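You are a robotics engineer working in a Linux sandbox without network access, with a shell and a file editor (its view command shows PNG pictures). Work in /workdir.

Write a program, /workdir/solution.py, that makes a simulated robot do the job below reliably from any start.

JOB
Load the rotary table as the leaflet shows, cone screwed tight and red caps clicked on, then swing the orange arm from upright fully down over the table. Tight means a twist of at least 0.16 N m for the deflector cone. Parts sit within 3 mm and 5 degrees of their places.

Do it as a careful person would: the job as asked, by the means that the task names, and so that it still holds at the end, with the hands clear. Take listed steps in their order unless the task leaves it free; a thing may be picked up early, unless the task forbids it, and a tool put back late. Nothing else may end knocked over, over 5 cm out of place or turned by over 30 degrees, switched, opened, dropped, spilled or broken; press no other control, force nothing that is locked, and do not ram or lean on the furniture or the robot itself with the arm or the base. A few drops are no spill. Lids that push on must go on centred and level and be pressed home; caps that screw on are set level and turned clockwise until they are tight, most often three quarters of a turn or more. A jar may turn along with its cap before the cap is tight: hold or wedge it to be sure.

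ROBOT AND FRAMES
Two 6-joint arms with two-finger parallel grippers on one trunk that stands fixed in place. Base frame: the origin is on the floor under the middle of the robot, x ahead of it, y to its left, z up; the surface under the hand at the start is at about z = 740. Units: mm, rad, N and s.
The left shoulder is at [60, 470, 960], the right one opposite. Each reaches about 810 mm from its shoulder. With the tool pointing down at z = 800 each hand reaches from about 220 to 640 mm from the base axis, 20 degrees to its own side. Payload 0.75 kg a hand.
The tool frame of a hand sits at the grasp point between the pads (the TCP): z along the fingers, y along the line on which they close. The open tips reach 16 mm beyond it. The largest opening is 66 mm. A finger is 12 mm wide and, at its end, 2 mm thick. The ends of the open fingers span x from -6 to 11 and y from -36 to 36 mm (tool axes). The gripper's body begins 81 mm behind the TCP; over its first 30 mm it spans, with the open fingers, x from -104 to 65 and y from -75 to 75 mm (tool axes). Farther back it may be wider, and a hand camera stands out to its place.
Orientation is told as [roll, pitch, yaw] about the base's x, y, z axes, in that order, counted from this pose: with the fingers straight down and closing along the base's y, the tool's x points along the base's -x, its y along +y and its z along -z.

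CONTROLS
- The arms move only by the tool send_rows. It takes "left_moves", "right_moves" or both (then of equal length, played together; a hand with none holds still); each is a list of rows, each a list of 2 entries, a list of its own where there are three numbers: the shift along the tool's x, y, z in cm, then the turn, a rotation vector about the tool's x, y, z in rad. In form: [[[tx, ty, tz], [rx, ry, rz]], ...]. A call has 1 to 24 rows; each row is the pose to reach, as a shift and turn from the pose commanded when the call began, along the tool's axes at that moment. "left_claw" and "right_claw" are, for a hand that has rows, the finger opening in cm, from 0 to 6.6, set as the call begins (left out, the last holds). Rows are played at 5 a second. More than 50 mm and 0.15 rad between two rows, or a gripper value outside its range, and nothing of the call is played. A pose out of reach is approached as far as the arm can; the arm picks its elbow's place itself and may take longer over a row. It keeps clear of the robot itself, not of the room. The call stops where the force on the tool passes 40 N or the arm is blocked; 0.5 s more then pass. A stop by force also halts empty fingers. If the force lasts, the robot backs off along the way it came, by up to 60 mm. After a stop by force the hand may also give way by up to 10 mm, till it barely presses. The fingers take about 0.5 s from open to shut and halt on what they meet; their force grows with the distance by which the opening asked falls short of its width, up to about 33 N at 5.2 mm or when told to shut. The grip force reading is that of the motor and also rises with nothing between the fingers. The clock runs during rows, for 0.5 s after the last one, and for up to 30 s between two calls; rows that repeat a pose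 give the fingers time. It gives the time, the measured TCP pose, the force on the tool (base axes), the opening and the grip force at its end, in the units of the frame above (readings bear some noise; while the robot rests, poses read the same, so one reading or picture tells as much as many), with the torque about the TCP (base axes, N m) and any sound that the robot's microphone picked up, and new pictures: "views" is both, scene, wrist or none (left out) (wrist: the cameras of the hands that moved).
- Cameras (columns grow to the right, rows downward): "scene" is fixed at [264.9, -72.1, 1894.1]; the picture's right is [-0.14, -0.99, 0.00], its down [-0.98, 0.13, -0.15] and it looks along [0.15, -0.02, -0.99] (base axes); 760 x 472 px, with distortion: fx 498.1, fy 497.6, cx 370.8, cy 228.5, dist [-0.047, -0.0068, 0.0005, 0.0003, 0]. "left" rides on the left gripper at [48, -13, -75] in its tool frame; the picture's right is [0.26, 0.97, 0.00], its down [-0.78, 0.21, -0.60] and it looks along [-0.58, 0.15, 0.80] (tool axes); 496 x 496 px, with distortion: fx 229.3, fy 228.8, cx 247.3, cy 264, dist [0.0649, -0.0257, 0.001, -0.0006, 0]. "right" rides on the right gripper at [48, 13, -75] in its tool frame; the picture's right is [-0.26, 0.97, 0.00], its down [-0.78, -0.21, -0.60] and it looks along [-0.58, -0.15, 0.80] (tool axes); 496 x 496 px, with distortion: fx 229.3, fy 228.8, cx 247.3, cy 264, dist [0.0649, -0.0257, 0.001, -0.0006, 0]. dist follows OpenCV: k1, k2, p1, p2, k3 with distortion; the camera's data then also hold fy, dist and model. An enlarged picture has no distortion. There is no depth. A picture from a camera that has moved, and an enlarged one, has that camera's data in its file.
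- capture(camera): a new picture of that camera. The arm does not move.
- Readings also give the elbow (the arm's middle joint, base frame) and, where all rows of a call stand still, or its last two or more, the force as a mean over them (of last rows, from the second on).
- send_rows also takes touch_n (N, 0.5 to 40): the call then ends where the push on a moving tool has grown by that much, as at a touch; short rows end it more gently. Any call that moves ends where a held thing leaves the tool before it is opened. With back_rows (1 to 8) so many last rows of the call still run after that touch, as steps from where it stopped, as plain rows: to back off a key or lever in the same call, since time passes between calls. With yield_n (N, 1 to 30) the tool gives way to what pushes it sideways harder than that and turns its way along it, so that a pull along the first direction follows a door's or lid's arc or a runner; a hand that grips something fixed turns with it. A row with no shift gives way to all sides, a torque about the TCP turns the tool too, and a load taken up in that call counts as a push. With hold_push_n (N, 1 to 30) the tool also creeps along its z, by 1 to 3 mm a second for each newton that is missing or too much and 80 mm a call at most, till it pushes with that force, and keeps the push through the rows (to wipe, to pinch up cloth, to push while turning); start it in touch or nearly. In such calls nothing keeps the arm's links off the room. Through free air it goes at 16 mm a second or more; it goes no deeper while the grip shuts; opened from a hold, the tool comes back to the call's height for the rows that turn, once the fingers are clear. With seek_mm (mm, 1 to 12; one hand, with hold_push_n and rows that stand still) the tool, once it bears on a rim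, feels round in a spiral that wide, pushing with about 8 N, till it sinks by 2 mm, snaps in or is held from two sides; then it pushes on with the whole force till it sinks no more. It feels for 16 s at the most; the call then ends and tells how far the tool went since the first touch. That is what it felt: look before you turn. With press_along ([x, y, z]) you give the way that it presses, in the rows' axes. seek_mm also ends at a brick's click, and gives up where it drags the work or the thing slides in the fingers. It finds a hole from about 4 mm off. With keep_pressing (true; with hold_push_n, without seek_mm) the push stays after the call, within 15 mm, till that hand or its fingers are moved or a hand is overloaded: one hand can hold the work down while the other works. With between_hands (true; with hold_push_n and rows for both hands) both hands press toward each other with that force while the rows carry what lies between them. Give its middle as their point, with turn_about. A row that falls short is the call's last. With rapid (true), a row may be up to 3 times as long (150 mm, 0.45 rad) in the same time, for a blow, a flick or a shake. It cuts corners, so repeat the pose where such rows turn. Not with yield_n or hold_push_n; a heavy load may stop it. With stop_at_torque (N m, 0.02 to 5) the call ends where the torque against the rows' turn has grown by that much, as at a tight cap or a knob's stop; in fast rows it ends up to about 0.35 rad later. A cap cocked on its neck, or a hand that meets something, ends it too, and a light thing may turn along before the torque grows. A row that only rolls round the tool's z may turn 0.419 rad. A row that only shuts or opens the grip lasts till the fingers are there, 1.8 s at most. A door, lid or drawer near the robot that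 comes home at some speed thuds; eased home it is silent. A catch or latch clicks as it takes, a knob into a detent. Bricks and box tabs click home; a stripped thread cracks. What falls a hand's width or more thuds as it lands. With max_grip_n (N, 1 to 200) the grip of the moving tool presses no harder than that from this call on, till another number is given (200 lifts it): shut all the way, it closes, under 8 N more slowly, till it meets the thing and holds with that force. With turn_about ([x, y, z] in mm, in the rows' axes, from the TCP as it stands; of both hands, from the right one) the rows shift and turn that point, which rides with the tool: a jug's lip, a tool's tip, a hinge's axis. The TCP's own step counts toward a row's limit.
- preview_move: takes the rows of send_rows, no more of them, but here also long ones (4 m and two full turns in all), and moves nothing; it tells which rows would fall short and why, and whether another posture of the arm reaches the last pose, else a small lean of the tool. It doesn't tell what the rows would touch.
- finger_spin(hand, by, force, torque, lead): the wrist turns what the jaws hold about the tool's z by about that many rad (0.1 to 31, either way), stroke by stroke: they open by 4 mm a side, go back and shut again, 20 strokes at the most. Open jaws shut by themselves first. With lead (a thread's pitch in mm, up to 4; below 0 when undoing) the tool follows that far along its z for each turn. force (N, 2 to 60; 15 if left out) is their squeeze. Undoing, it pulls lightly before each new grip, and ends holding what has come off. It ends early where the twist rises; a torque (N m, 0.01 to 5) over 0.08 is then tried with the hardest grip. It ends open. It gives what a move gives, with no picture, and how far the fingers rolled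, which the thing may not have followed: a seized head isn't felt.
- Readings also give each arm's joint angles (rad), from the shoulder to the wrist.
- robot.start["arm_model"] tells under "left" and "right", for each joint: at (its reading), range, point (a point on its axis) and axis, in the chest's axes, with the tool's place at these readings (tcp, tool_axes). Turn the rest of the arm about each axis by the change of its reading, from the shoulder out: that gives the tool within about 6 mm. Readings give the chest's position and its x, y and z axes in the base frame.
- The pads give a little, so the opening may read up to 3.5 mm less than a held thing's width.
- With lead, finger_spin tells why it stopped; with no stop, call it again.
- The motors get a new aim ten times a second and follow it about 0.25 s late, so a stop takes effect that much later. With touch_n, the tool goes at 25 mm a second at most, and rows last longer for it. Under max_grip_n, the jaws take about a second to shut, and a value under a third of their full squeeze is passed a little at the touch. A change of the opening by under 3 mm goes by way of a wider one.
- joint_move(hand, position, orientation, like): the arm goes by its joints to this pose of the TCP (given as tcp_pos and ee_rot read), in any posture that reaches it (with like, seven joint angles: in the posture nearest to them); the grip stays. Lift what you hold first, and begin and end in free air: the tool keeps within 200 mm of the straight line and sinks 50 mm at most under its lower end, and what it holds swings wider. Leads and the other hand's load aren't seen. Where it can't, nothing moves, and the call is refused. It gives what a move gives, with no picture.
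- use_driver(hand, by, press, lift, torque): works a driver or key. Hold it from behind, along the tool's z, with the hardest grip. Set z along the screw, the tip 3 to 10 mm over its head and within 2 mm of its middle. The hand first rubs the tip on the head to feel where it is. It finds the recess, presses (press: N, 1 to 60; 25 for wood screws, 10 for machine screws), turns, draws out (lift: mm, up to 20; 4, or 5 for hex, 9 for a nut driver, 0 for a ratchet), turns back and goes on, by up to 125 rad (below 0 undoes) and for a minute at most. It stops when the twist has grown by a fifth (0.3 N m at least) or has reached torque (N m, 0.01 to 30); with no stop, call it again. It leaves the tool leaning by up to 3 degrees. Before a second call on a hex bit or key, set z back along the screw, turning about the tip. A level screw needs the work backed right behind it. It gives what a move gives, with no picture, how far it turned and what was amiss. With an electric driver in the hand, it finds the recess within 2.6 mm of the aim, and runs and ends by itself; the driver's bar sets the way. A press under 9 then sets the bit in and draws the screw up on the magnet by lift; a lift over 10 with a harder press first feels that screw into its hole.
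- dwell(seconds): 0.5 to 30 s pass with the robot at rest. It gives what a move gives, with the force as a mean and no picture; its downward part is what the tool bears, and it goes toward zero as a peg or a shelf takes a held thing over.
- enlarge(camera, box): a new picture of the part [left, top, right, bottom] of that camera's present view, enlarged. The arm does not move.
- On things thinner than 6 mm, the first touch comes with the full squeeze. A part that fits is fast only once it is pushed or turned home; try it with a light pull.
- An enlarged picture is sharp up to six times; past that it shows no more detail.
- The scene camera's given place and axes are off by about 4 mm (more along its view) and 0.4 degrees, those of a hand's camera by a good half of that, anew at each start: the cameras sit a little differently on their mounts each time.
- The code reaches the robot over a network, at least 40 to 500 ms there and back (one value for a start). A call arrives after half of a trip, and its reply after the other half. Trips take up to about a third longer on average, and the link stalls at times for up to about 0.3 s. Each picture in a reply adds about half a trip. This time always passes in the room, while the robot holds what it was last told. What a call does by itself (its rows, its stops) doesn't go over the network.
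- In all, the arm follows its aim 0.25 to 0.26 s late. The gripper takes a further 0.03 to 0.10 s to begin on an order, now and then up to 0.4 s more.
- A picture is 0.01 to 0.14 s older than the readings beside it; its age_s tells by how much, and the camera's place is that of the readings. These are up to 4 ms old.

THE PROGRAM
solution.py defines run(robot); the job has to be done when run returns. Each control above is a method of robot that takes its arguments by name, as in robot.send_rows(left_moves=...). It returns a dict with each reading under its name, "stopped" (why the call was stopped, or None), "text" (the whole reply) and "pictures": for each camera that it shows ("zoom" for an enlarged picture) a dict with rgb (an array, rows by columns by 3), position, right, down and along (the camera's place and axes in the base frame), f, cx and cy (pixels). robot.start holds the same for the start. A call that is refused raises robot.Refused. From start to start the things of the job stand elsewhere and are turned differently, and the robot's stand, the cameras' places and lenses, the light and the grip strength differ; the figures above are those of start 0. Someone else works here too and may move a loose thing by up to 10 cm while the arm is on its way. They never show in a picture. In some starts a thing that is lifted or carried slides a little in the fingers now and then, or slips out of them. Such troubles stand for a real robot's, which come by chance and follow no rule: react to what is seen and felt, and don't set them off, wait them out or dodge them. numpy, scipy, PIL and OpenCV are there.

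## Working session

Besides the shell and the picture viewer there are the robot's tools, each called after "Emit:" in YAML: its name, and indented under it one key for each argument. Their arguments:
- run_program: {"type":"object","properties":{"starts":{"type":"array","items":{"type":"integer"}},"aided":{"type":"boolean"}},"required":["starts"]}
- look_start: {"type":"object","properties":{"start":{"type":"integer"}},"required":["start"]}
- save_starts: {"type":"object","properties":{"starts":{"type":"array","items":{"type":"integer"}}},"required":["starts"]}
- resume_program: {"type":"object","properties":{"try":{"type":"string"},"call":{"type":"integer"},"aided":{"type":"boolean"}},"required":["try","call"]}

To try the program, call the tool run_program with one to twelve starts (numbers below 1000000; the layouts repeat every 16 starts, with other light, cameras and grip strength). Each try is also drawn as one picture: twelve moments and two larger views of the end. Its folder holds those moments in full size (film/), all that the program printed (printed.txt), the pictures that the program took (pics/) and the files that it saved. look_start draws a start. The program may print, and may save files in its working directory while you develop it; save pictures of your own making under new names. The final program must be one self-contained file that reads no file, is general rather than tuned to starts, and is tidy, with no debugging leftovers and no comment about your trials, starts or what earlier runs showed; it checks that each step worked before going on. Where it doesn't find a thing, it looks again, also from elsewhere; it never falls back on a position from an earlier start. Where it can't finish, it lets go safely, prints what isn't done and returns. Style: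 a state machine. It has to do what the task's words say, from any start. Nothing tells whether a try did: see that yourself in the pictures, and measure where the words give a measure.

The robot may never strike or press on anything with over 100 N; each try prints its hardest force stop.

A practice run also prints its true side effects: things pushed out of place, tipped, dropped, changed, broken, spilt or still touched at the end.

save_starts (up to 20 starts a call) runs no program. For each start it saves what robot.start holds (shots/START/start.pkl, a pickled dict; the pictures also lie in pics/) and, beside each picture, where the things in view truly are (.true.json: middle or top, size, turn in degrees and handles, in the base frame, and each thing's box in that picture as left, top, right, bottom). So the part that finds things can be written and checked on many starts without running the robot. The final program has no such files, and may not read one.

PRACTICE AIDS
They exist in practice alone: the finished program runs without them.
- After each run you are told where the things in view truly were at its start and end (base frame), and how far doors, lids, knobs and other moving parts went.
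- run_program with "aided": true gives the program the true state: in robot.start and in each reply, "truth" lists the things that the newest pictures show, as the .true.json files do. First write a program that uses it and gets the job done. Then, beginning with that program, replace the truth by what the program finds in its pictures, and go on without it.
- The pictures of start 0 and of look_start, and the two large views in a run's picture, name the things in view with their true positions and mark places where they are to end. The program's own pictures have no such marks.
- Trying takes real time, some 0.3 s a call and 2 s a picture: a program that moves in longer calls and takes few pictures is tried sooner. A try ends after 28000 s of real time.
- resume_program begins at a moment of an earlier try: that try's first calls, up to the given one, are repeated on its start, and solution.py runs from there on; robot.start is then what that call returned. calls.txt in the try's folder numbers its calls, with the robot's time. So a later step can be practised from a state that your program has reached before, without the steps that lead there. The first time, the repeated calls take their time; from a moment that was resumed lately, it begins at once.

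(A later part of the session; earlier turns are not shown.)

```bash
cd /workdir; ls -R runs/002_start14; cut -c1-400 runs/002_start14/printed.txt; cat runs/002_start14/calls.txt
```

```text
runs/002_start14:
calls.txt
film
film.png
pics
printed.txt
solution.py

runs/002_start14/film:
00_0s.png
01_0s.png
02_0s.png
03_0s.png
04_0s.png
05_0s.png
06_1s.png
07_1s.png
08_1s.png
09_1s.png
10_1s.png
11_1s.png

runs/002_start14/pics:
000_left.json
000_left.png
000_right.json
000_right.png
000_scene.json
000_scene.png
001_zoom.json
001_zoom.png
002_zoom.json
002_zoom.png
003_zoom.json
003_zoom.png
004_zoom.json
004_zoom.png
{'position': array([  73.8,  -38. , 1916.5]), 'right': array([-0.2484, -0.9687,  0.    ]), 'down': array([-0.9347,  0.2397, -0.2623]), 'along': array([ 0.2541, -0.0651, -0.965 ]), 'f': 1578.4, 'cx': 781.1, 'cy': 760.3, 'age_s': 0.063} (473, 760, 3)
3.24 times; it has an f, cx and cy of its own
{'position': array([  73.8,  -38. , 1916.5]), 'right': array([-0.2484, -0.9687,  0.    ]), 'down': array([-0.9347,  0.2397, -0.2623]), 'along': array([ 0.2541, -0.0651, -0.965 ]), 'f': 2044.5, 'cx': 659.2, 'cy': 887.5, 'age_s': 0.04} (473, 760, 3)
{'position': array([  73.8,  -38. , 1916.5]), 'right': array([-0.2484, -0.9687,  0.    ]), 'down': array([-0.9347,  0.2397, -0.2623]), 'along': array([ 0.2541, -0.0651, -0.965 ]), 'f': 2027.2, 'cx': 995.2, 'cy': 885.0, 'age_s': 0.084} (473, 760, 3)
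{'position': array([ 224.2,  -85.2, 1140.6]), 'right': array([ 0.2513,  0.9678, -0.0137]), 'down': array([ 0.7791, -0.1939,  0.5961]), 'along': array([ 0.5743, -0.1606, -0.8028]), 'f': 574.1, 'cx': 241.1, 'cy': 282.2, 'age_s': 0.025} (496, 496, 3)
2.50 times; it has an f, cx and cy of its own
dict_keys(['stopped', 'text', '2.50 times; it has an f, cx and cy of its own', 'truth', 'pictures'])
[{'name': 'arbor', 'centre': [497.0, 243.0, 768.0], 'size': [22.0, 22.0, 57.0], 'yaw': 60.0, 'tilt': 0, 'foot_top_z': [740.0, 797.0]}, {'name': 'large gear', 'centre': [559.0, -657.0, 748.0], 'size': [52.0, 52.0, 16.0], 'yaw': 171.0, 'tilt': 0, 'foot_top_z': [740.0, 756.0]}, {'name': 'arbor', 'centre': [643.0, -132.0, 768.0], 'size': [22.0, 22.0, 57.0], 'yaw': -171.0, 'tilt': 0, 'foot_top_z': [740
['Refused', '__class__', '__delattr__', '__dict__', '__dir__', '__doc__', '__eq__', '__firstlineno__', '__format__', '__ge__', '__getattr__', '__getattribute__', '__getstate__', '__gt__', '__hash__', '__init__', '__init_subclass__', '__le__', '__lt__', '__module__', '__ne__', '__new__', '__reduce__', '__reduce_ex__', '__repr__', '__setattr__', '__sizeof__', '__static_attributes__', '__str__', '__s
1 0.1 s enlarge
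2 0.5 s enlarge
3 0.8 s enlarge
4 1.1 s enlarge
```

View /workdir/runs/002_start14/film.png

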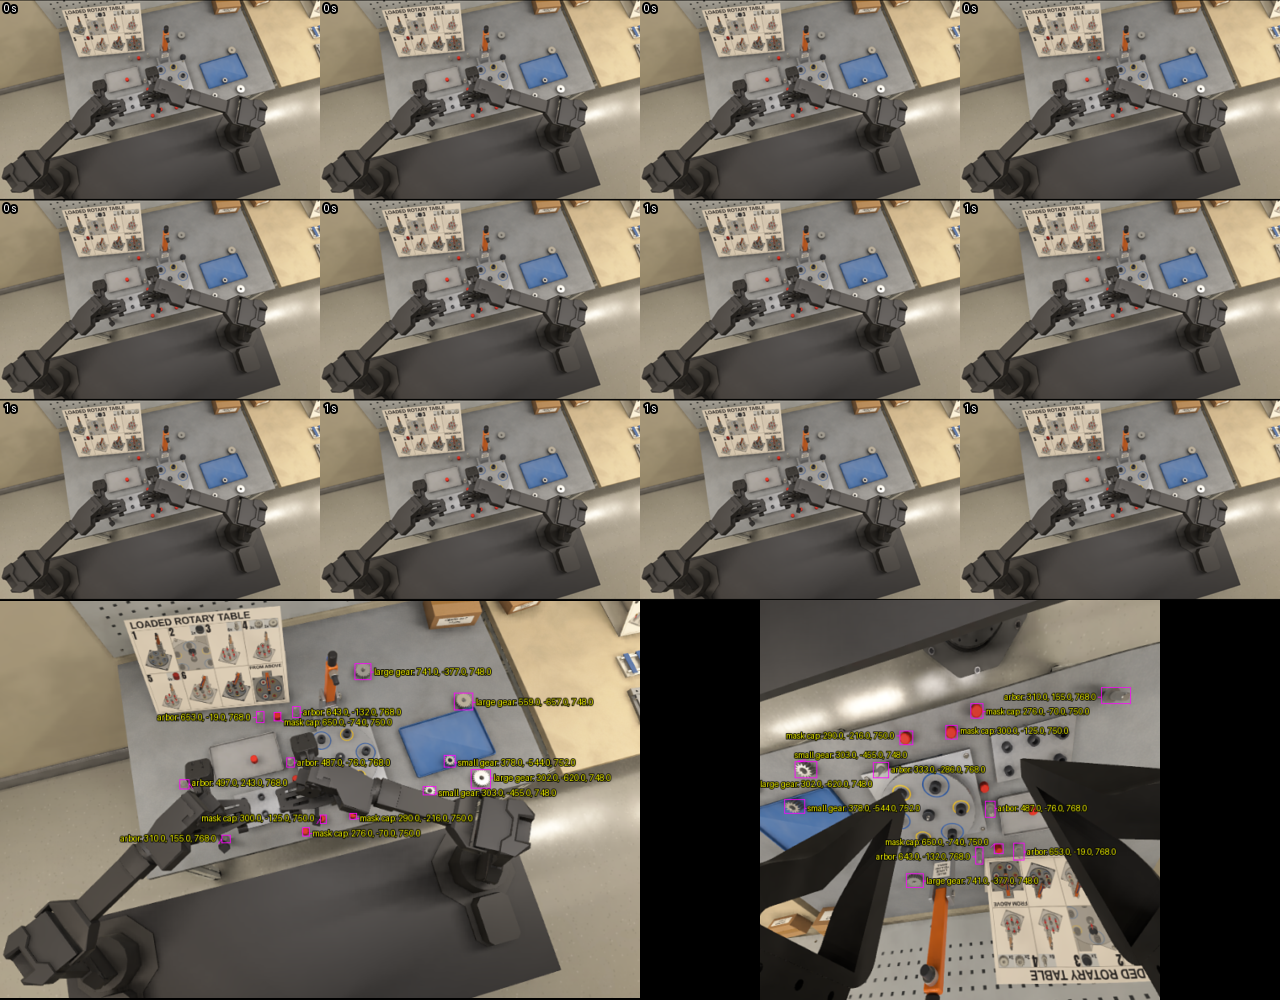

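```bash
cd /workdir; python3 -c "
import cv2, numpy as np
ims=[cv2.imread(f'runs/002_start14/pics/00{i}_zoom.png') for i in (1,2,3,4)]
ims[3]=cv2.copyMakeBorder(ims[3][:473],0,0,0,760-496,0)
cv2.imwrite('view/a.png',np.vstack([np.hstack(ims[:2]),np.hstack(ims[2:])]))
"
```

```text
(no output)
```

View /workdir/view/a.png

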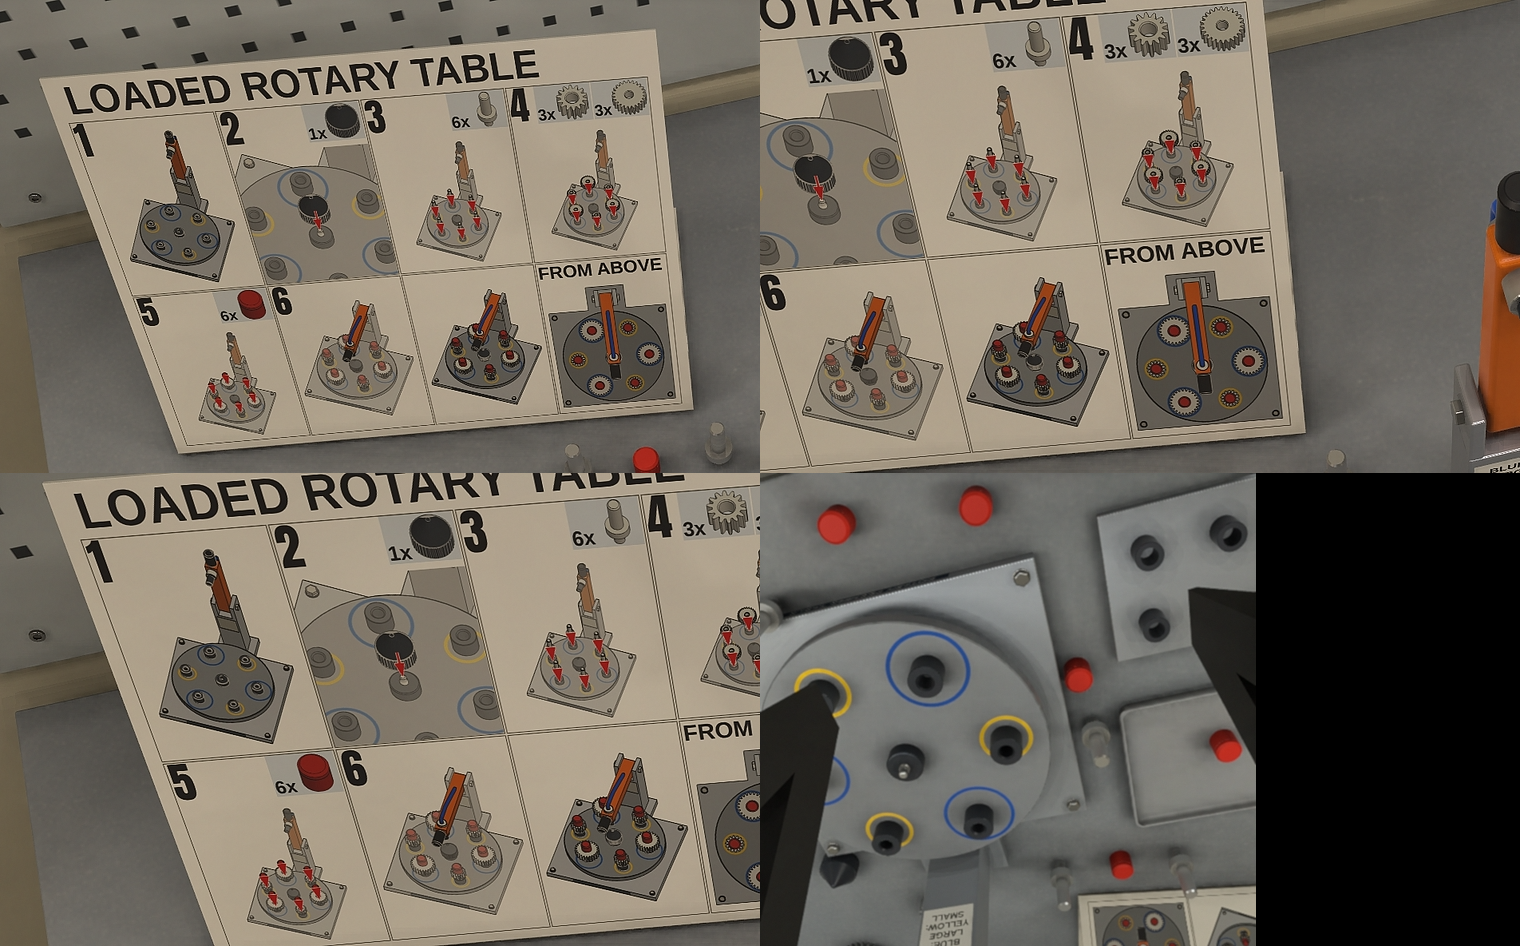

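```bash
cd /workdir; cat > solution.py <<'EOF'
import numpy as np, cv2, os, time
def run(robot):
    print(os.getcwd(), os.listdir('.'))
    for box in ([320,190,470,300],[385,95,510,200],[385,170,510,260],[250,150,380,240],[440,250,570,380]):
        r = robot.enlarge(camera="scene", box=box)
    def show(r):
        print(r['text']); print([k for k in r.keys()]); print('---')
    show(robot.preview_move(right_moves=[[[0,0,5],[0,0,0]],[[-60,0,5],[0,0,0]]]))
    show(robot.send_rows(right_moves=[[[0,0,2],[0,0,0]],[[0,0,4],[0,0,0]]]))
    show(robot.joint_move(hand='right',position=[420,-330,950],orientation=[0,0,0]))
    show(robot.dwell(seconds=1))
    show(robot.capture(camera='right'))
EOF
```

```text
(no output)
```

Emit:
run_program:
  starts: [4]

```text
start 4: the program ran to its end; ended at 8 s after 10 calls; force stops 0; side effects: none; picture: runs/003_start4/film.png
truly, at the start (base frame, mm): arbor middle [465.0, 128.0, 768.0], turned 143.0 degrees; large gear middle [397.0, -698.0, 752.0], turned 169.0 degrees; arbor middle [404.0, 54.0, 750.0], turned 11.0 degrees; small gear middle [571.0, -552.0, 748.0], turned 58.0 degrees; arbor middle [649.0, -125.0, 768.0], turned -98.0 degrees; large gear middle [567.0, -702.0, 748.0], turned 144.0 degrees; arbor middle [306.0, -66.0, 768.0], turned 95.0 degrees; small gear middle [648.0, -468.0, 748.0], turned -161.0 degrees; arbor middle [588.0, -31.0, 772.0], turned -91.0 degrees; large gear middle [349.0, -604.0, 752.0], turned -173.0 degrees; arbor middle [292.0, 19.0, 768.0], turned -5.0 degrees; small gear middle [461.0, -637.0, 752.0], turned 70.0 degrees; mask cap middle [375.0, 79.0, 750.0], turned -144.0 degrees; mask cap middle [515.0, 118.0, 750.0], turned -116.0 degrees; mask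 cap middle [636.0, -178.0, 750.0], turned 38.0 degrees; mask cap middle [508.0, 12.0, 754.0], turned 140.0 degrees
truly, at the end (base frame, mm): arbor middle [465.0, 128.0, 768.0], turned 143.0 degrees; large gear middle [397.0, -698.0, 752.0], turned 169.0 degrees; arbor middle [404.0, 54.0, 750.0], turned 11.0 degrees; small gear middle [571.0, -552.0, 748.0], turned 58.0 degrees; arbor middle [649.0, -125.0, 768.0], turned -98.0 degrees; large gear middle [567.0, -702.0, 748.0], turned 144.0 degrees; arbor middle [306.0, -66.0, 768.0], turned 95.0 degrees; small gear middle [648.0, -468.0, 748.0], turned -161.0 degrees; arbor middle [588.0, -31.0, 772.0], turned -91.0 degrees; large gear middle [349.0, -604.0, 752.0], turned -173.0 degrees; arbor middle [292.0, 19.0, 768.0], turned -5.0 degrees; small gear middle [461.0, -637.0, 752.0], turned 70.0 degrees; mask cap middle [375.0, 79.0, 750.0], turned -144.0 degrees; mask cap middle [515.0, 118.0, 750.0], turned -116.0 degrees; mask cap middle [636.0, -178.0, 750.0], turned 38.0 degrees; mask cap middle [508.0, 12.0, 754.0], turned 140.0 degrees
right_force', 'right_wrist_torque', 'right_gripper_width', 'right_grip_force', 'right_joint angles', 'right_elbow', "right joints allow a turn about the tool's z of", 'chest position', 'chest axes', 'pictures']
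---
time: 5.4
left_tcp_pos: [338.9, 98.0, 1035.9]
left_ee_rot: [0.014, 0.01, -0.004]
left_force: [-0.1, -0.5, -1.0]
left_wrist_torque: [-0.05, -0.08, -0.01]
left_gripper_width: 65.8
left_grip_force: 0.1
left_joint angles: [0.927, 0.391, 0.0, 1.11, 0.0, 1.66, 0.923]
left_elbow: [165.6, 333.9, 1216.2]
right_tcp_pos: [419.1, -330.6, 949.3]
right_ee_rot: [0.002, 0.009, 0.0]
right_force: [0.1, -0.1, 1.7]
right_wrist_torque: [-0.01, 0.08, 0.0]
right_gripper_width: 65.8
right_grip_force: 0.2
right_joint angles: [0.368, 0.148, 0.0, 1.758, 0.005, 1.243, 0.367]
right_elbow: [155.3, -432.5, 1246.7]
chest position: [0.1, -0.0, 960.1]
chest axes: [[1.0, 0.0, 0.0], [0.0, 1.0, 0.0], [0.0, 0.0, 1.0]]
['stopped', 'text', 'time', 'left_tcp_pos', 'left_ee_rot', 'left_force', 'left_wrist_torque', 'left_gripper_width', 'left_grip_force', 'left_joint angles', 'left_elbow', 'right_tcp_pos', 'right_ee_rot', 'right_force', 'right_wrist_torque', 'right_gripper_width', 'right_grip_force', 'right_joint angles', 'right_elbow', 'chest position', 'chest axes', 'pictures']
---
time: 7.3
left_tcp_pos: [338.8, 98.1, 1035.9]
left_ee_rot: [0.015, 0.012, -0.004]
left_force: [0.7, -0.5, 0.7]
left_mean force: [0.13, -0.19, -0.08]
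left_wrist_torque: [-0.03, -0.06, 0.01]
left_gripper_width: 65.8
left_grip_force: 0.0
left_joint angles: [0.927, 0.391, 0.0, 1.11, 0.0, 1.66, 0.923]
left_elbow: [165.6, 333.9, 1216.2]
right_tcp_pos: [419.0, -331.6, 947.2]
right_ee_rot: [-0.005, 0.01, -0.002]
right_force: [-0.9, -1.6, 1.3]
right_mean force: [-0.48, -0.47, 1.06]
right_wrist_torque: [0.01, 0.03, 0.03]
right_gripper_width: 65.8
right_grip_force: 0.0
right_joint angles: [0.368, 0.154, 0.0, 1.759, -0.002, 1.243, 0.37]
right_elbow: [159.6, -429.9, 1248.3]
chest position: [0.1, -0.0, 960.1]
chest axes: [[1.0, 0.0, 0.0], [0.0, 1.0, 0.0], [0.0, 0.0, 1.0]]
['stopped', 'text', 'time', 'left_tcp_pos', 'left_ee_rot', 'left_force', 'left_mean force', 'left_wrist_torque', 'left_gripper_width', 'left_grip_force', 'left_joint angles', 'left_elbow', 'right_tcp_pos', 'right_ee_rot', 'right_force', 'right_mean force', 'right_wrist_torque', 'right_gripper_width', 'right_grip_force', 'right_joint angles', 'right_elbow', 'chest position', 'chest axes', 'pictures']
---
taken
['stopped', 'text', 'taken', 'pictures']
---
```

```bash
cd /workdir; d=$(ls -d runs/* | tail -1); cut -c1-600 $d/printed.txt; cat $d/calls.txt; python3 -c "
import cv2, numpy as np
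ims=[cv2.imread(f'$d/pics/00{i}_zoom.png') for i in (1,2,3,4)]
cv2.imwrite('view/a.png',np.vstack([np.hstack(ims[:2]),np.hstack(ims[2:])]))
"
```

```text
/workdir/runs/003_start4 ['.link', 'solution.py', 'printed.txt', 'pics']
right hand would fall short: row 2 (row 2: the arm is stretched; short by 411.0 mm and 0.0 rad; no clear posture reaches the last pose from here)
['stopped', 'text', 'right hand would fall short', 'pictures']
---
time: 3.8
left_tcp_pos: [338.9, 98.0, 1035.9]
left_ee_rot: [0.014, 0.01, -0.004]
left_force: [0.0, -0.3, -0.8]
left_wrist_torque: [-0.02, -0.09, -0.01]
left_gripper_width: 65.8
left_grip_force: 0.1
left_joint angles: [0.927, 0.391, 0.0, 1.11, 0.0, 1.66, 0.923]
left_elbow: [165.6, 333.9, 1216.2]
right_tcp_pos: [300.5, -187.6, 1088.4]
right_ee_rot: [-0.019, 0.017, 0.002]
right_force: [3.6, 3.7, 2.2]
right_wrist_torque: [-0.11, 0.03, -0.06]
right_gripper_width: 65.8
right_grip_force: 0.1
right_joint angles: [0.864, 0.061, 0.0, 1.401, 0.002, 1.705, 0.862]
right_elbow: [110.3, -413.4, 1254.6]
right joints allow a turn about the tool's z of: [2.094, -3.84]
chest position: [0.1, -0.0, 960.1]
chest axes: [[1.0, 0.0, 0.0], [0.0, 1.0, 0.0], [0.0, 0.0, 1.0]]
['stopped', 'text', 'time', 'left_tcp_pos', 'left_ee_rot', 'left_force', 'left_wrist_torque', 'left_gripper_width', 'left_grip_force', 'left_joint angles', 'left_elbow', 'right_tcp_pos', 'right_ee_rot', 'right_force', 'right_wrist_torque', 'right_gripper_width', 'right_grip_force', 'right_joint angles', 'right_elbow', "right joints allow a turn about the tool's z of", 'chest position', 'chest axes', 'pictures']
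---
time: 5.4
left_tcp_pos: [338.9, 98.0, 1035.9]
left_ee_rot: [0.014, 0.01, -0.004]
left_force: [-0.1, -0.5, -1.0]
left_wrist_torque: [-0.05, -0.08, -0.01]
left_gripper_width: 65.8
left_grip_force: 0.1
left_joint angles: [0.927, 0.391, 0.0, 1.11, 0.0, 1.66, 0.923]
left_elbow: [165.6, 333.9, 1216.2]
right_tcp_pos: [419.1, -330.6, 949.3]
right_ee_rot: [0.002, 0.009, 0.0]
right_force: [0.1, -0.1, 1.7]
right_wrist_torque: [-0.01, 0.08, 0.0]
right_gripper_width: 65.8
right_grip_force: 0.2
right_joint angles: [0.368, 0.148, 0.0, 1.758, 0.005, 1.243, 0.367]
right_elbow: [155.3, -432.5, 1246.7]
chest position: [0.1, -0.0, 960.1]
chest axes: [[1.0, 0.0, 0.0], [0.0, 1.0, 0.0], [0.0, 0.0, 1.0]]
['stopped', 'text', 'time', 'left_tcp_pos', 'left_ee_rot', 'left_force', 'left_wrist_torque', 'left_gripper_width', 'left_grip_force', 'left_joint angles', 'left_elbow', 'right_tcp_pos', 'right_ee_rot', 'right_force', 'right_wrist_torque', 'right_gripper_width', 'right_grip_force', 'right_joint angles', 'right_elbow', 'chest position', 'chest axes', 'pictures']
---
time: 7.3
left_tcp_pos: [338.8, 98.1, 1035.9]
left_ee_rot: [0.015, 0.012, -0.004]
left_force: [0.7, -0.5, 0.7]
left_mean force: [0.13, -0.19, -0.08]
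left_wrist_torque: [-0.03, -0.06, 0.01]
left_gripper_width: 65.8
left_grip_force: 0.0
left_joint angles: [0.927, 0.391, 0.0, 1.11, 0.0, 1.66, 0.923]
left_elbow: [165.6, 333.9, 1216.2]
right_tcp_pos: [419.0, -331.6, 947.2]
right_ee_rot: [-0.005, 0.01, -0.002]
right_force: [-0.9, -1.6, 1.3]
right_mean force: [-0.48, -0.47, 1.06]
right_wrist_torque: [0.01, 0.03, 0.03]
right_gripper_width: 65.8
right_grip_force: 0.0
right_joint angles: [0.368, 0.154, 0.0, 1.759, -0.002, 1.243, 0.37]
right_elbow: [159.6, -429.9, 1248.3]
chest position: [0.1, -0.0, 960.1]
chest axes: [[1.0, 0.0, 0.0], [0.0, 1.0, 0.0], [0.0, 0.0, 1.0]]
['stopped', 'text', 'time', 'left_tcp_pos', 'left_ee_rot', 'left_force', 'left_mean force', 'left_wrist_torque', 'left_gripper_width', 'left_grip_force', 'left_joint angles', 'left_elbow', 'right_tcp_pos', 'right_ee_rot', 'right_force', 'right_mean force', 'right_wrist_torque', 'right_gripper_width', 'right_grip_force', 'right_joint angles', 'right_elbow', 'chest position', 'chest axes', 'pictures']
---
taken
['stopped', 'text', 'taken', 'pictures']
---
1 0.2 s enlarge
2 0.7 s enlarge
3 1.1 s enlarge
4 1.6 s enlarge
5 2.1 s enlarge
6 2.6 s preview_move
7 3.8 s send_rows
8 5.4 s joint_move
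9 7.3 s dwell
10 7.6 s capture
```

View /workdir/view/a.png

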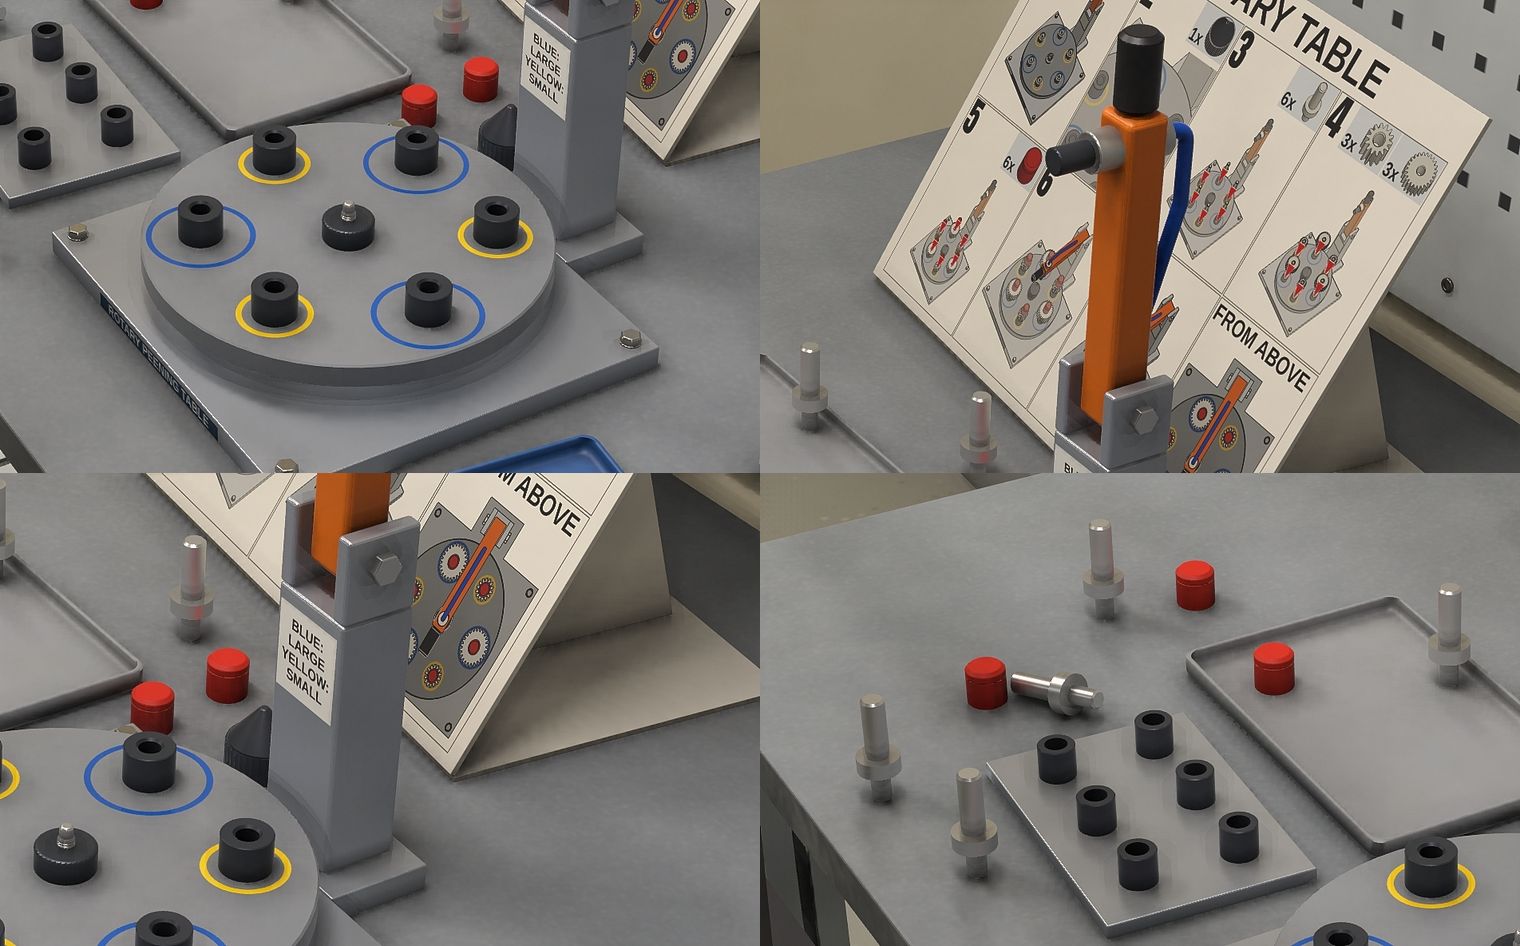

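```bash
cd /workdir
cat > dev/rec.py <<'EOF'
"""Dev only: wraps the robot, records every call and reply."""
import pickle, time, os
class Rec:
    def __init__(s, robot):
        s.r = robot; s.start = robot.start; s.Refused = robot.Refused; s.n = 0
        s.f = open('rec.pkl', 'wb'); s.t0 = time.time()
        s._dump('start', {}, robot.start)
    def _dump(s, name, kw, rep):
        d = {k: v for k, v in rep.items() if k != 'pictures'}
        d['pictures'] = {c: {k: v for k, v in p.items() if k != 'rgb'} for c, p in rep.get('pictures', {}).items()}
        files = sorted(os.listdir('pics')) if d['pictures'] else []
        for c in d['pictures']:
            m = [f for f in files if f.endswith('_%s.png' % c)]
            d['pictures'][c]['file'] = max(m, key=lambda f: int(f.split('_')[0])) if m else None
        pickle.dump((s.n, name, kw, d, time.time() - s.t0), s.f); s.f.flush()
    def __getattr__(s, name):
        fn = getattr(s.r, name)
        def call(**kw):
            rep = fn(**kw); s.n += 1
            s._dump(name, kw, rep)
            return rep
        return call
def load(d):
    out = []
    with open(os.path.join(d, 'rec.pkl'), 'rb') as f:
        while True:
            try: out.append(pickle.load(f))
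            except Exception: break
    return out
def pic(d, e, cam=None):
    import cv2
    ps = e[3]['pictures']; p = dict(ps[cam] if cam else list(ps.values())[0])
    p['rgb'] = cv2.imread(os.path.join(d, 'pics', p['file']))[:, :, ::-1].copy()
    return p
EOF
cat > solution.py <<'EOF'
import sys; sys.path.insert(0,'/workdir/dev')
import numpy as np, cv2, os, time
from rec import Rec
def proj(p,X):
    R=np.array([p['right'],p['down'],p['along']]); X=np.atleast_2d(np.array(X,float))
    K=np.array([[p['f'],0,p['cx']],[0,p.get('fy',p['f']),p['cy']],[0,0,1]])
    c=(X-p['position'])@R.T
    return cv2.projectPoints(c,np.zeros(3),np.zeros(3),K,np.array(p.get('dist',[0]*5),float))[0][:,0]
def run(robot):
    robot=Rec(robot)
    robot.joint_move(hand='right',position=[100,-210,1100],orientation=[0,0,1.2])
    robot.joint_move(hand='left',position=[100,210,1100],orientation=[0,0,-1.2])
    p=robot.capture(camera='scene')['pictures']['scene']
    u=proj(p,[[x,y,z] for x in (250,780) for y in (-860,340) for z in (740,800)])
    lo=np.clip(u.min(0),0,[760,472]); hi=np.clip(u.max(0),0,[760,472])
    w,h=253,157
    nx=int(np.ceil((hi[0]-lo[0]-15)/(w-15))); ny=int(np.ceil((hi[1]-lo[1]-15)/(h-15)))
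    for x in np.linspace(lo[0],hi[0]-w,nx):
        for y in np.linspace(lo[1],hi[1]-h,ny):
            robot.enlarge(camera='scene',box=[int(x),int(y),int(x)+w,int(y)+h])
    print(nx,ny,time.time()-robot.t0)
EOF
```

```text
(no output)
```

Emit:
run_program:
  starts: [0,1,4]

```text
start 0: the program ran to its end; ended at 6 s after 9 calls; force stops 0; side effects: none; picture: runs/004_start0/film.png
truly, at the start (base frame, mm): arbor middle [354.0, 44.0, 768.0], turned -14.0 degrees; large gear middle [695.0, -500.0, 748.0], turned -118.0 degrees; arbor middle [328.0, -18.0, 768.0], turned 71.0 degrees; small gear middle [385.0, -637.0, 748.0], turned -23.0 degrees; arbor middle [339.0, -181.0, 768.0], turned 46.0 degrees; large gear middle [722.0, -254.0, 748.0], turned -57.0 degrees; arbor middle [576.0, 112.0, 772.0], turned 161.0 degrees; small gear middle [346.0, -510.0, 748.0], turned -12.0 degrees; arbor middle [466.0, -32.0, 768.0], turned -35.0 degrees; large gear middle [342.0, -357.0, 748.0], turned -127.0 degrees; arbor middle [361.0, 147.0, 750.0], turned 39.0 degrees; small gear middle [363.0, -235.0, 748.0], turned -128.0 degrees; mask cap middle [434.0, 243.0, 750.0], turned 149.0 degrees; mask cap middle [519.0, 161.0, 750.0], turned 11.0 degrees; mask cap middle [532.0, -19.0, 750.0], turned -173.0 degrees; mask cap middle [658.0, -97.0, 750.0], turned 24.0 degrees
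truly, at the end (base frame, mm): arbor middle [354.0, 44.0, 768.0], turned -14.0 degrees; large gear middle [695.0, -500.0, 748.0], turned -118.0 degrees; arbor middle [328.0, -18.0, 768.0], turned 71.0 degrees; small gear middle [385.0, -637.0, 748.0], turned -23.0 degrees; arbor middle [339.0, -181.0, 768.0], turned 46.0 degrees; large gear middle [722.0, -254.0, 748.0], turned -57.0 degrees; arbor middle [576.0, 112.0, 772.0], turned 161.0 degrees; small gear middle [346.0, -510.0, 748.0], turned -12.0 degrees; arbor middle [466.0, -32.0, 768.0], turned -35.0 degrees; large gear middle [342.0, -357.0, 748.0], turned -127.0 degrees; arbor middle [361.0, 147.0, 750.0], turned 39.0 degrees; small gear middle [363.0, -235.0, 748.0], turned -128.0 degrees; mask cap middle [434.0, 243.0, 750.0], turned 149.0 degrees; mask cap middle [519.0, 161.0, 750.0], turned 11.0 degrees; mask cap middle [532.0, -19.0, 750.0], turned -173.0 degrees; mask cap middle [658.0, -97.0, 750.0], turned 24.0 degrees
3 2 16.624868631362915

start 1: the program ran to its end; ended at 4 s after 9 calls; force stops 0; side effects: none; picture: runs/004_start1/film.png
truly, at the start (base frame, mm): arbor middle [542.0, -55.0, 772.0], turned 61.0 degrees; large gear middle [664.0, -332.0, 748.0], turned 53.0 degrees; arbor middle [282.0, -421.0, 768.0], turned -54.0 degrees; small gear middle [295.0, -345.0, 748.0], turned -164.0 degrees; arbor middle [464.0, 113.0, 768.0], turned 63.0 degrees; large gear middle [607.0, -552.0, 748.0], turned -169.0 degrees; arbor middle [291.0, -160.0, 768.0], turned -77.0 degrees; small gear middle [456.0, -822.0, 748.0], turned 172.0 degrees; arbor middle [513.0, -159.0, 772.0], turned -92.0 degrees; large gear middle [417.0, -641.0, 752.0], turned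 -78.0 degrees; arbor middle [639.0, 105.0, 768.0], turned 44.0 degrees; small gear middle [306.0, -542.0, 748.0], turned 29.0 degrees; mask cap middle [279.0, -19.0, 750.0], turned -80.0 degrees; mask cap middle [571.0, 115.0, 750.0], turned 145.0 degrees; mask cap middle [301.0, -267.0, 750.0], turned -122.0 degrees; mask cap middle [293.0, -95.0, 750.0], turned -174.0 degrees
truly, at the end (base frame, mm): arbor middle [542.0, -55.0, 772.0], turned 61.0 degrees; large gear middle [664.0, -332.0, 748.0], turned 53.0 degrees; arbor middle [282.0, -421.0, 768.0], turned -54.0 degrees; small gear middle [295.0, -345.0, 748.0], turned -164.0 degrees; arbor middle [464.0, 113.0, 768.0], turned 63.0 degrees; large gear middle [607.0, -552.0, 748.0], turned -169.0 degrees; arbor middle [291.0, -160.0, 768.0], turned -77.0 degrees; small gear middle [456.0, -822.0, 748.0], turned 172.0 degrees; arbor middle [513.0, -159.0, 772.0], turned -92.0 degrees; large gear middle [417.0, -641.0, 752.0], turned -78.0 degrees; arbor middle [639.0, 105.0, 768.0], turned 44.0 degrees; small gear middle [306.0, -542.0, 748.0], turned 29.0 degrees; mask cap middle [279.0, -19.0, 750.0], turned -80.0 degrees; mask cap middle [571.0, 115.0, 750.0], turned 145.0 degrees; mask cap middle [301.0, -267.0, 750.0], turned -122.0 degrees; mask cap middle [293.0, -95.0, 750.0], turned -174.0 degrees
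2 3 14.113110542297363

start 4: the program ran to its end; ended at 7 s after 9 calls; force stops 0; side effects: none; picture: runs/004_start4/film.png
truly, at the start (base frame, mm): arbor middle [465.0, 128.0, 768.0], turned 143.0 degrees; large gear middle [397.0, -698.0, 752.0], turned 169.0 degrees; arbor middle [404.0, 54.0, 750.0], turned 11.0 degrees; small gear middle [571.0, -552.0, 748.0], turned 58.0 degrees; arbor middle [649.0, -125.0, 768.0], turned -98.0 degrees; large gear middle [567.0, -702.0, 748.0], turned 144.0 degrees; arbor middle [306.0, -66.0, 768.0], turned 95.0 degrees; small gear middle [648.0, -468.0, 748.0], turned -161.0 degrees; arbor middle [588.0, -31.0, 772.0], turned -91.0 degrees; large gear middle [349.0, -604.0, 752.0], turned -173.0 degrees; arbor middle [292.0, 19.0, 768.0], turned -5.0 degrees; small gear middle [461.0, -637.0, 752.0], turned 70.0 degrees; mask cap middle [375.0, 79.0, 750.0], turned -144.0 degrees; mask cap middle [515.0, 118.0, 750.0], turned -116.0 degrees; mask cap middle [636.0, -178.0, 750.0], turned 38.0 degrees; mask cap middle [508.0, 12.0, 754.0], turned 140.0 degrees
truly, at the end (base frame, mm): arbor middle [465.0, 128.0, 768.0], turned 143.0 degrees; large gear middle [397.0, -698.0, 752.0], turned 169.0 degrees; arbor middle [404.0, 54.0, 750.0], turned 11.0 degrees; small gear middle [571.0, -552.0, 748.0], turned 58.0 degrees; arbor middle [649.0, -125.0, 768.0], turned -98.0 degrees; large gear middle [567.0, -702.0, 748.0], turned 144.0 degrees; arbor middle [306.0, -66.0, 768.0], turned 95.0 degrees; small gear middle [648.0, -468.0, 748.0], turned -161.0 degrees; arbor middle [588.0, -31.0, 772.0], turned -91.0 degrees; large gear middle [349.0, -604.0, 752.0], turned -173.0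 degrees; arbor middle [292.0, 19.0, 768.0], turned -5.0 degrees; small gear middle [461.0, -637.0, 752.0], turned 70.0 degrees; mask cap middle [375.0, 79.0, 750.0], turned -144.0 degrees; mask cap middle [515.0, 118.0, 750.0], turned -116.0 degrees; mask cap middle [636.0, -178.0, 750.0], turned 38.0 degrees; mask cap middle [508.0, 12.0, 754.0], turned 140.0 degrees
2 3 15.825872421264648
```

```bash
cd /workdir; ls runs; python3 -c "
import sys; sys.path.insert(0,'dev')
import rec,glob,cv2,numpy as np
ims=[]
for d in sorted(glob.glob('runs/*'))[-3:]:
    L=rec.load(d); print([(e[1],round(e[4],1),[p['file'] for p in e[3]['pictures'].values()]) for e in L[:6]])
    ims.append(rec.pic(d,L[3])['rgb'][:,:,::-1])
ims.append(rec.pic(d,L[5])['rgb'][:472,:,::-1])
cv2.imwrite('view/a.png',np.vstack([np.hstack(ims[:2]),np.hstack(ims[2:])]))
"
```

```text
002_start14
003_start4
004_start0
004_start1
004_start4
[('start', 0.0, ['000_scene.png', '000_right.png', '000_left.png']), ('joint_move', 1.3, []), ('joint_move', 3.1, []), ('capture', 5.2, ['003_scene.png']), ('enlarge', 7.3, ['004_zoom.png']), ('enlarge', 9.2, ['005_zoom.png'])]
[('start', 0.0, ['000_scene.png', '000_right.png', '000_left.png']), ('joint_move', 1.3, []), ('joint_move', 2.7, []), ('capture', 4.3, ['003_scene.png']), ('enlarge', 6.2, ['004_zoom.png']), ('enlarge', 8.0, ['005_zoom.png'])]
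[('start', 0.0, ['000_scene.png', '000_right.png', '000_left.png']), ('joint_move', 1.3, []), ('joint_move', 2.8, []), ('capture', 4.7, ['003_scene.png']), ('enlarge', 6.7, ['004_zoom.png']), ('enlarge', 8.8, ['005_zoom.png'])]
```

View /workdir/view/a.png

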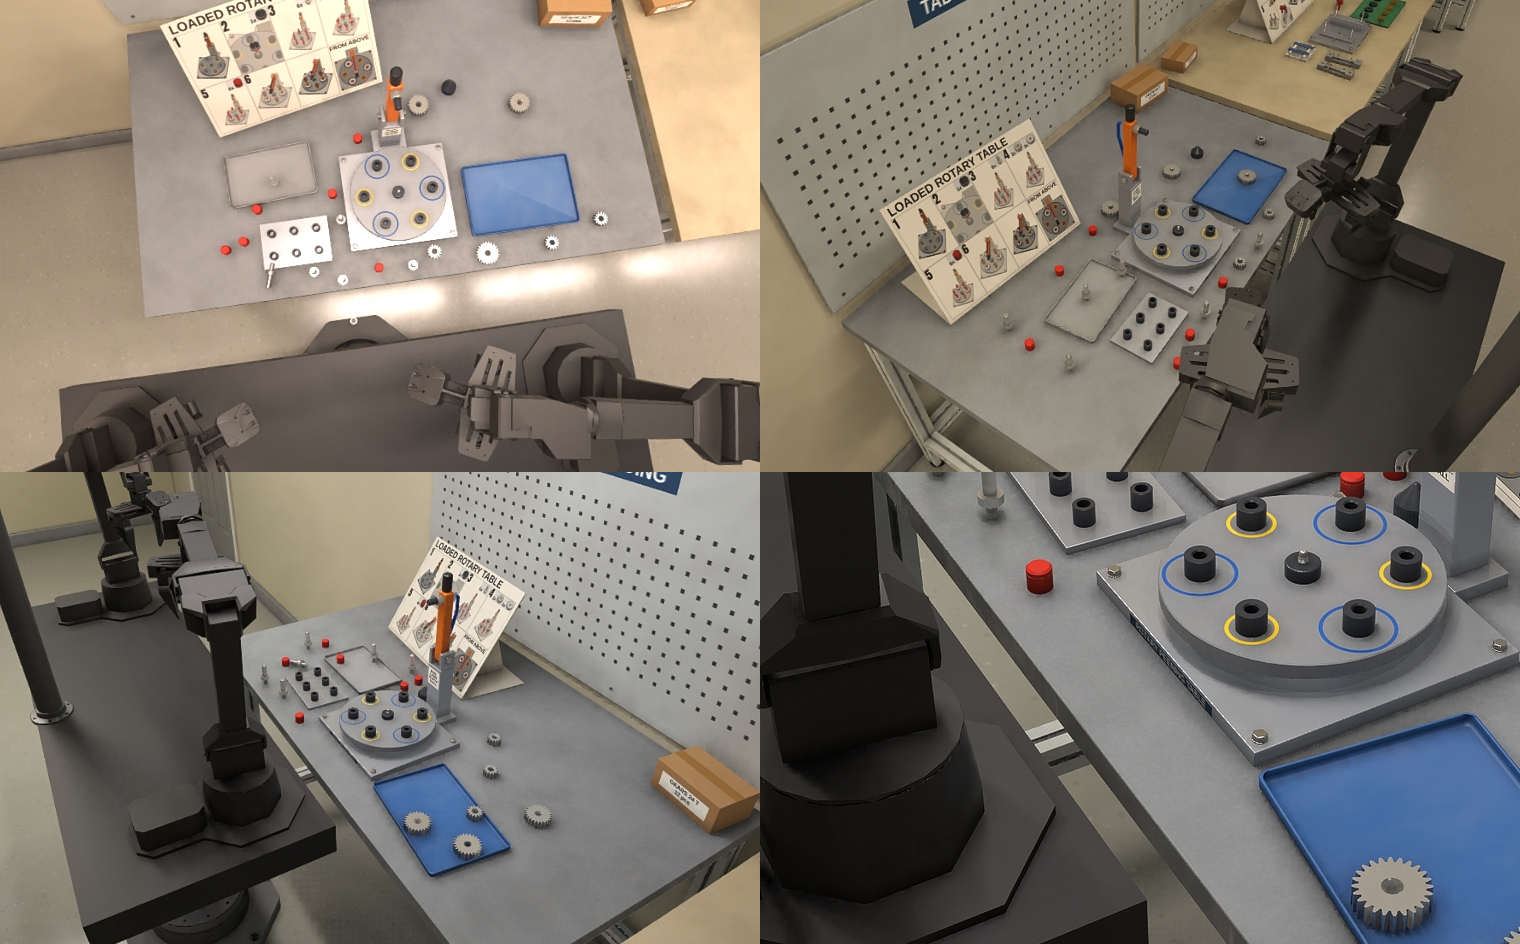

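```bash
cd /workdir; cat > dev/geo.py <<'EOF'
import numpy as np, cv2, json, sys
sys.path.insert(0,'/workdir/dev')
import rec
def loadpic(path):
    p=json.load(open(path.replace('.png','.json'))); p['rgb']=cv2.imread(path)[:,:,::-1].copy()
    for k in ('position','right','down','along'): p[k]=np.array(p[k],float)
    return p
def K(p): return np.array([[p['f'],0,p['cx']],[0,p.get('fy',p['f']),p['cy']],[0,0,1]])
def Rm(p): return np.array([p['right'],p['down'],p['along']])
def proj(p,X):
    X=np.atleast_2d(np.array(X,float)); c=(X-p['position'])@Rm(p).T
    return cv2.projectPoints(c,np.zeros(3),np.zeros(3),K(p),np.array(p.get('dist',[0]*5),float))[0][:,0]
def ray(p,uv):
    uv=np.atleast_2d(np.array(uv,float))
    n=cv2.undistortPoints(uv[:,None],K(p),np.array(p.get('dist',[0]*5),float))[:,0]
    return np.c_[n,np.ones(len(n))]@Rm(p)
def onz(p,uv,z):
    d=ray(p,uv); return p['position']+d*((z-p['position'][2])/d[:,2])[:,None]
def height(p,uv,xy):
    d=ray(p,uv)[0]; t=np.dot(np.array(xy)-p['position'][:2],d[:2])/np.dot(d[:2],d[:2]); return p['position'][2]+t*d[2]
def crop(path,box,s,out='view/a.png',grid=10):
    im=cv2.imread(path)[box[1]:box[3],box[0]:box[2]]
    im=cv2.resize(im,None,fx=s,fy=s,interpolation=cv2.INTER_CUBIC)
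    for x in range((box[0]//grid+1)*grid,box[2],grid):
        X=int((x-box[0]+.5)*s); cv2.line(im,(X,0),(X,6),(0,255,0),1); cv2.putText(im,str(x),(X-10,16),0,.35,(0,255,0),1)
    for y in range((box[1]//grid+1)*grid,box[3],grid):
        Y=int((y-box[1]+.5)*s); cv2.line(im,(0,Y),(6,Y),(0,255,0),1); cv2.putText(im,str(y),(8,Y+4),0,.35,(0,255,0),1)
    if out: cv2.imwrite(out,im)
    return im
EOF
cat > /tmp/m.py <<'EOF'
import sys; sys.path.insert(0,'/workdir/dev')
from geo import *
from scipy.optimize import least_squares
p=loadpic('runs/003_start4/pics/001_zoom.png'); print(p['f'])
# base plate corners (top surface) guess z
for z in (748,750,752):
    c=onz(p,[[52,237],[659,347]],z); print(z,c)
hsv=cv2.cvtColor(p['rgb'],cv2.COLOR_RGB2HSV)
for z in (770,780):
  for nm,m in (('blue',(hsv[...,0]>100)&(hsv[...,0]<120)&(hsv[...,1]>120)&(hsv[...,2]>110)),('yel',(hsv[...,0]>18)&(hsv[...,0]<32)&(hsv[...,1]>150))):
    n,lab,st,ce=cv2.connectedComponentsWithStats(m.astype(np.uint8))
    for i in range(1,n):
        if st[i,4]<150 or ce[i][1]>400 or ce[i][0]>580: continue
        ys,xs=np.nonzero(lab==i); P=onz(p,np.c_[xs,ys],z)[:,:2]
        f=least_squares(lambda q:np.hypot(*(P-q[:2]).T)-q[2],[*P.mean(0),20])
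        print(z,nm,f.x.round(2),(f.fun.std()*12**.5).round(2))
a=crop('runs/003_start4/pics/001_zoom.png',[300,180,400,345],5,None)
b=crop('runs/003_start4/pics/001_zoom.png',[380,260,480,425],5,None)
c=crop('runs/003_start4/pics/004_zoom.png',[160,270,260,435],5,None)
cv2.imwrite('view/a.png',np.hstack([a,b,c]))
EOF
python3 /tmp/m.py
```

```text
2668.5
748 [[ 342.58002011 -192.35709649  748.        ]
 [ 574.28478437 -440.80150601  748.        ]]
750 [[ 341.44284705 -194.87578144  750.        ]
 [ 572.61593448 -442.75010283  750.        ]]
752 [[ 340.30567398 -197.3944664   752.        ]
 [ 570.94708458 -444.69869965  752.        ]]
770 blue [ 538.18 -259.61   28.24] 2.74
770 blue [ 400.47 -258.61   28.28] 2.74
770 blue [ 468.97 -378.93   28.25] 2.77
770 yel [ 469.5  -219.09   18.73] 2.95
770 yel [ 537.93 -339.45   18.72] 2.9
770 yel [ 400.21 -338.45   18.76] 2.93
780 blue [ 530.05 -271.74   27.91] 2.71
780 blue [ 393.95 -270.75   27.95] 2.71
780 blue [ 461.65 -389.65   27.92] 2.74
780 yel [ 462.17 -231.7    18.51] 2.91
780 yel [ 529.8  -350.64   18.5 ] 2.87
780 yel [ 393.7  -349.65   18.54] 2.9
```

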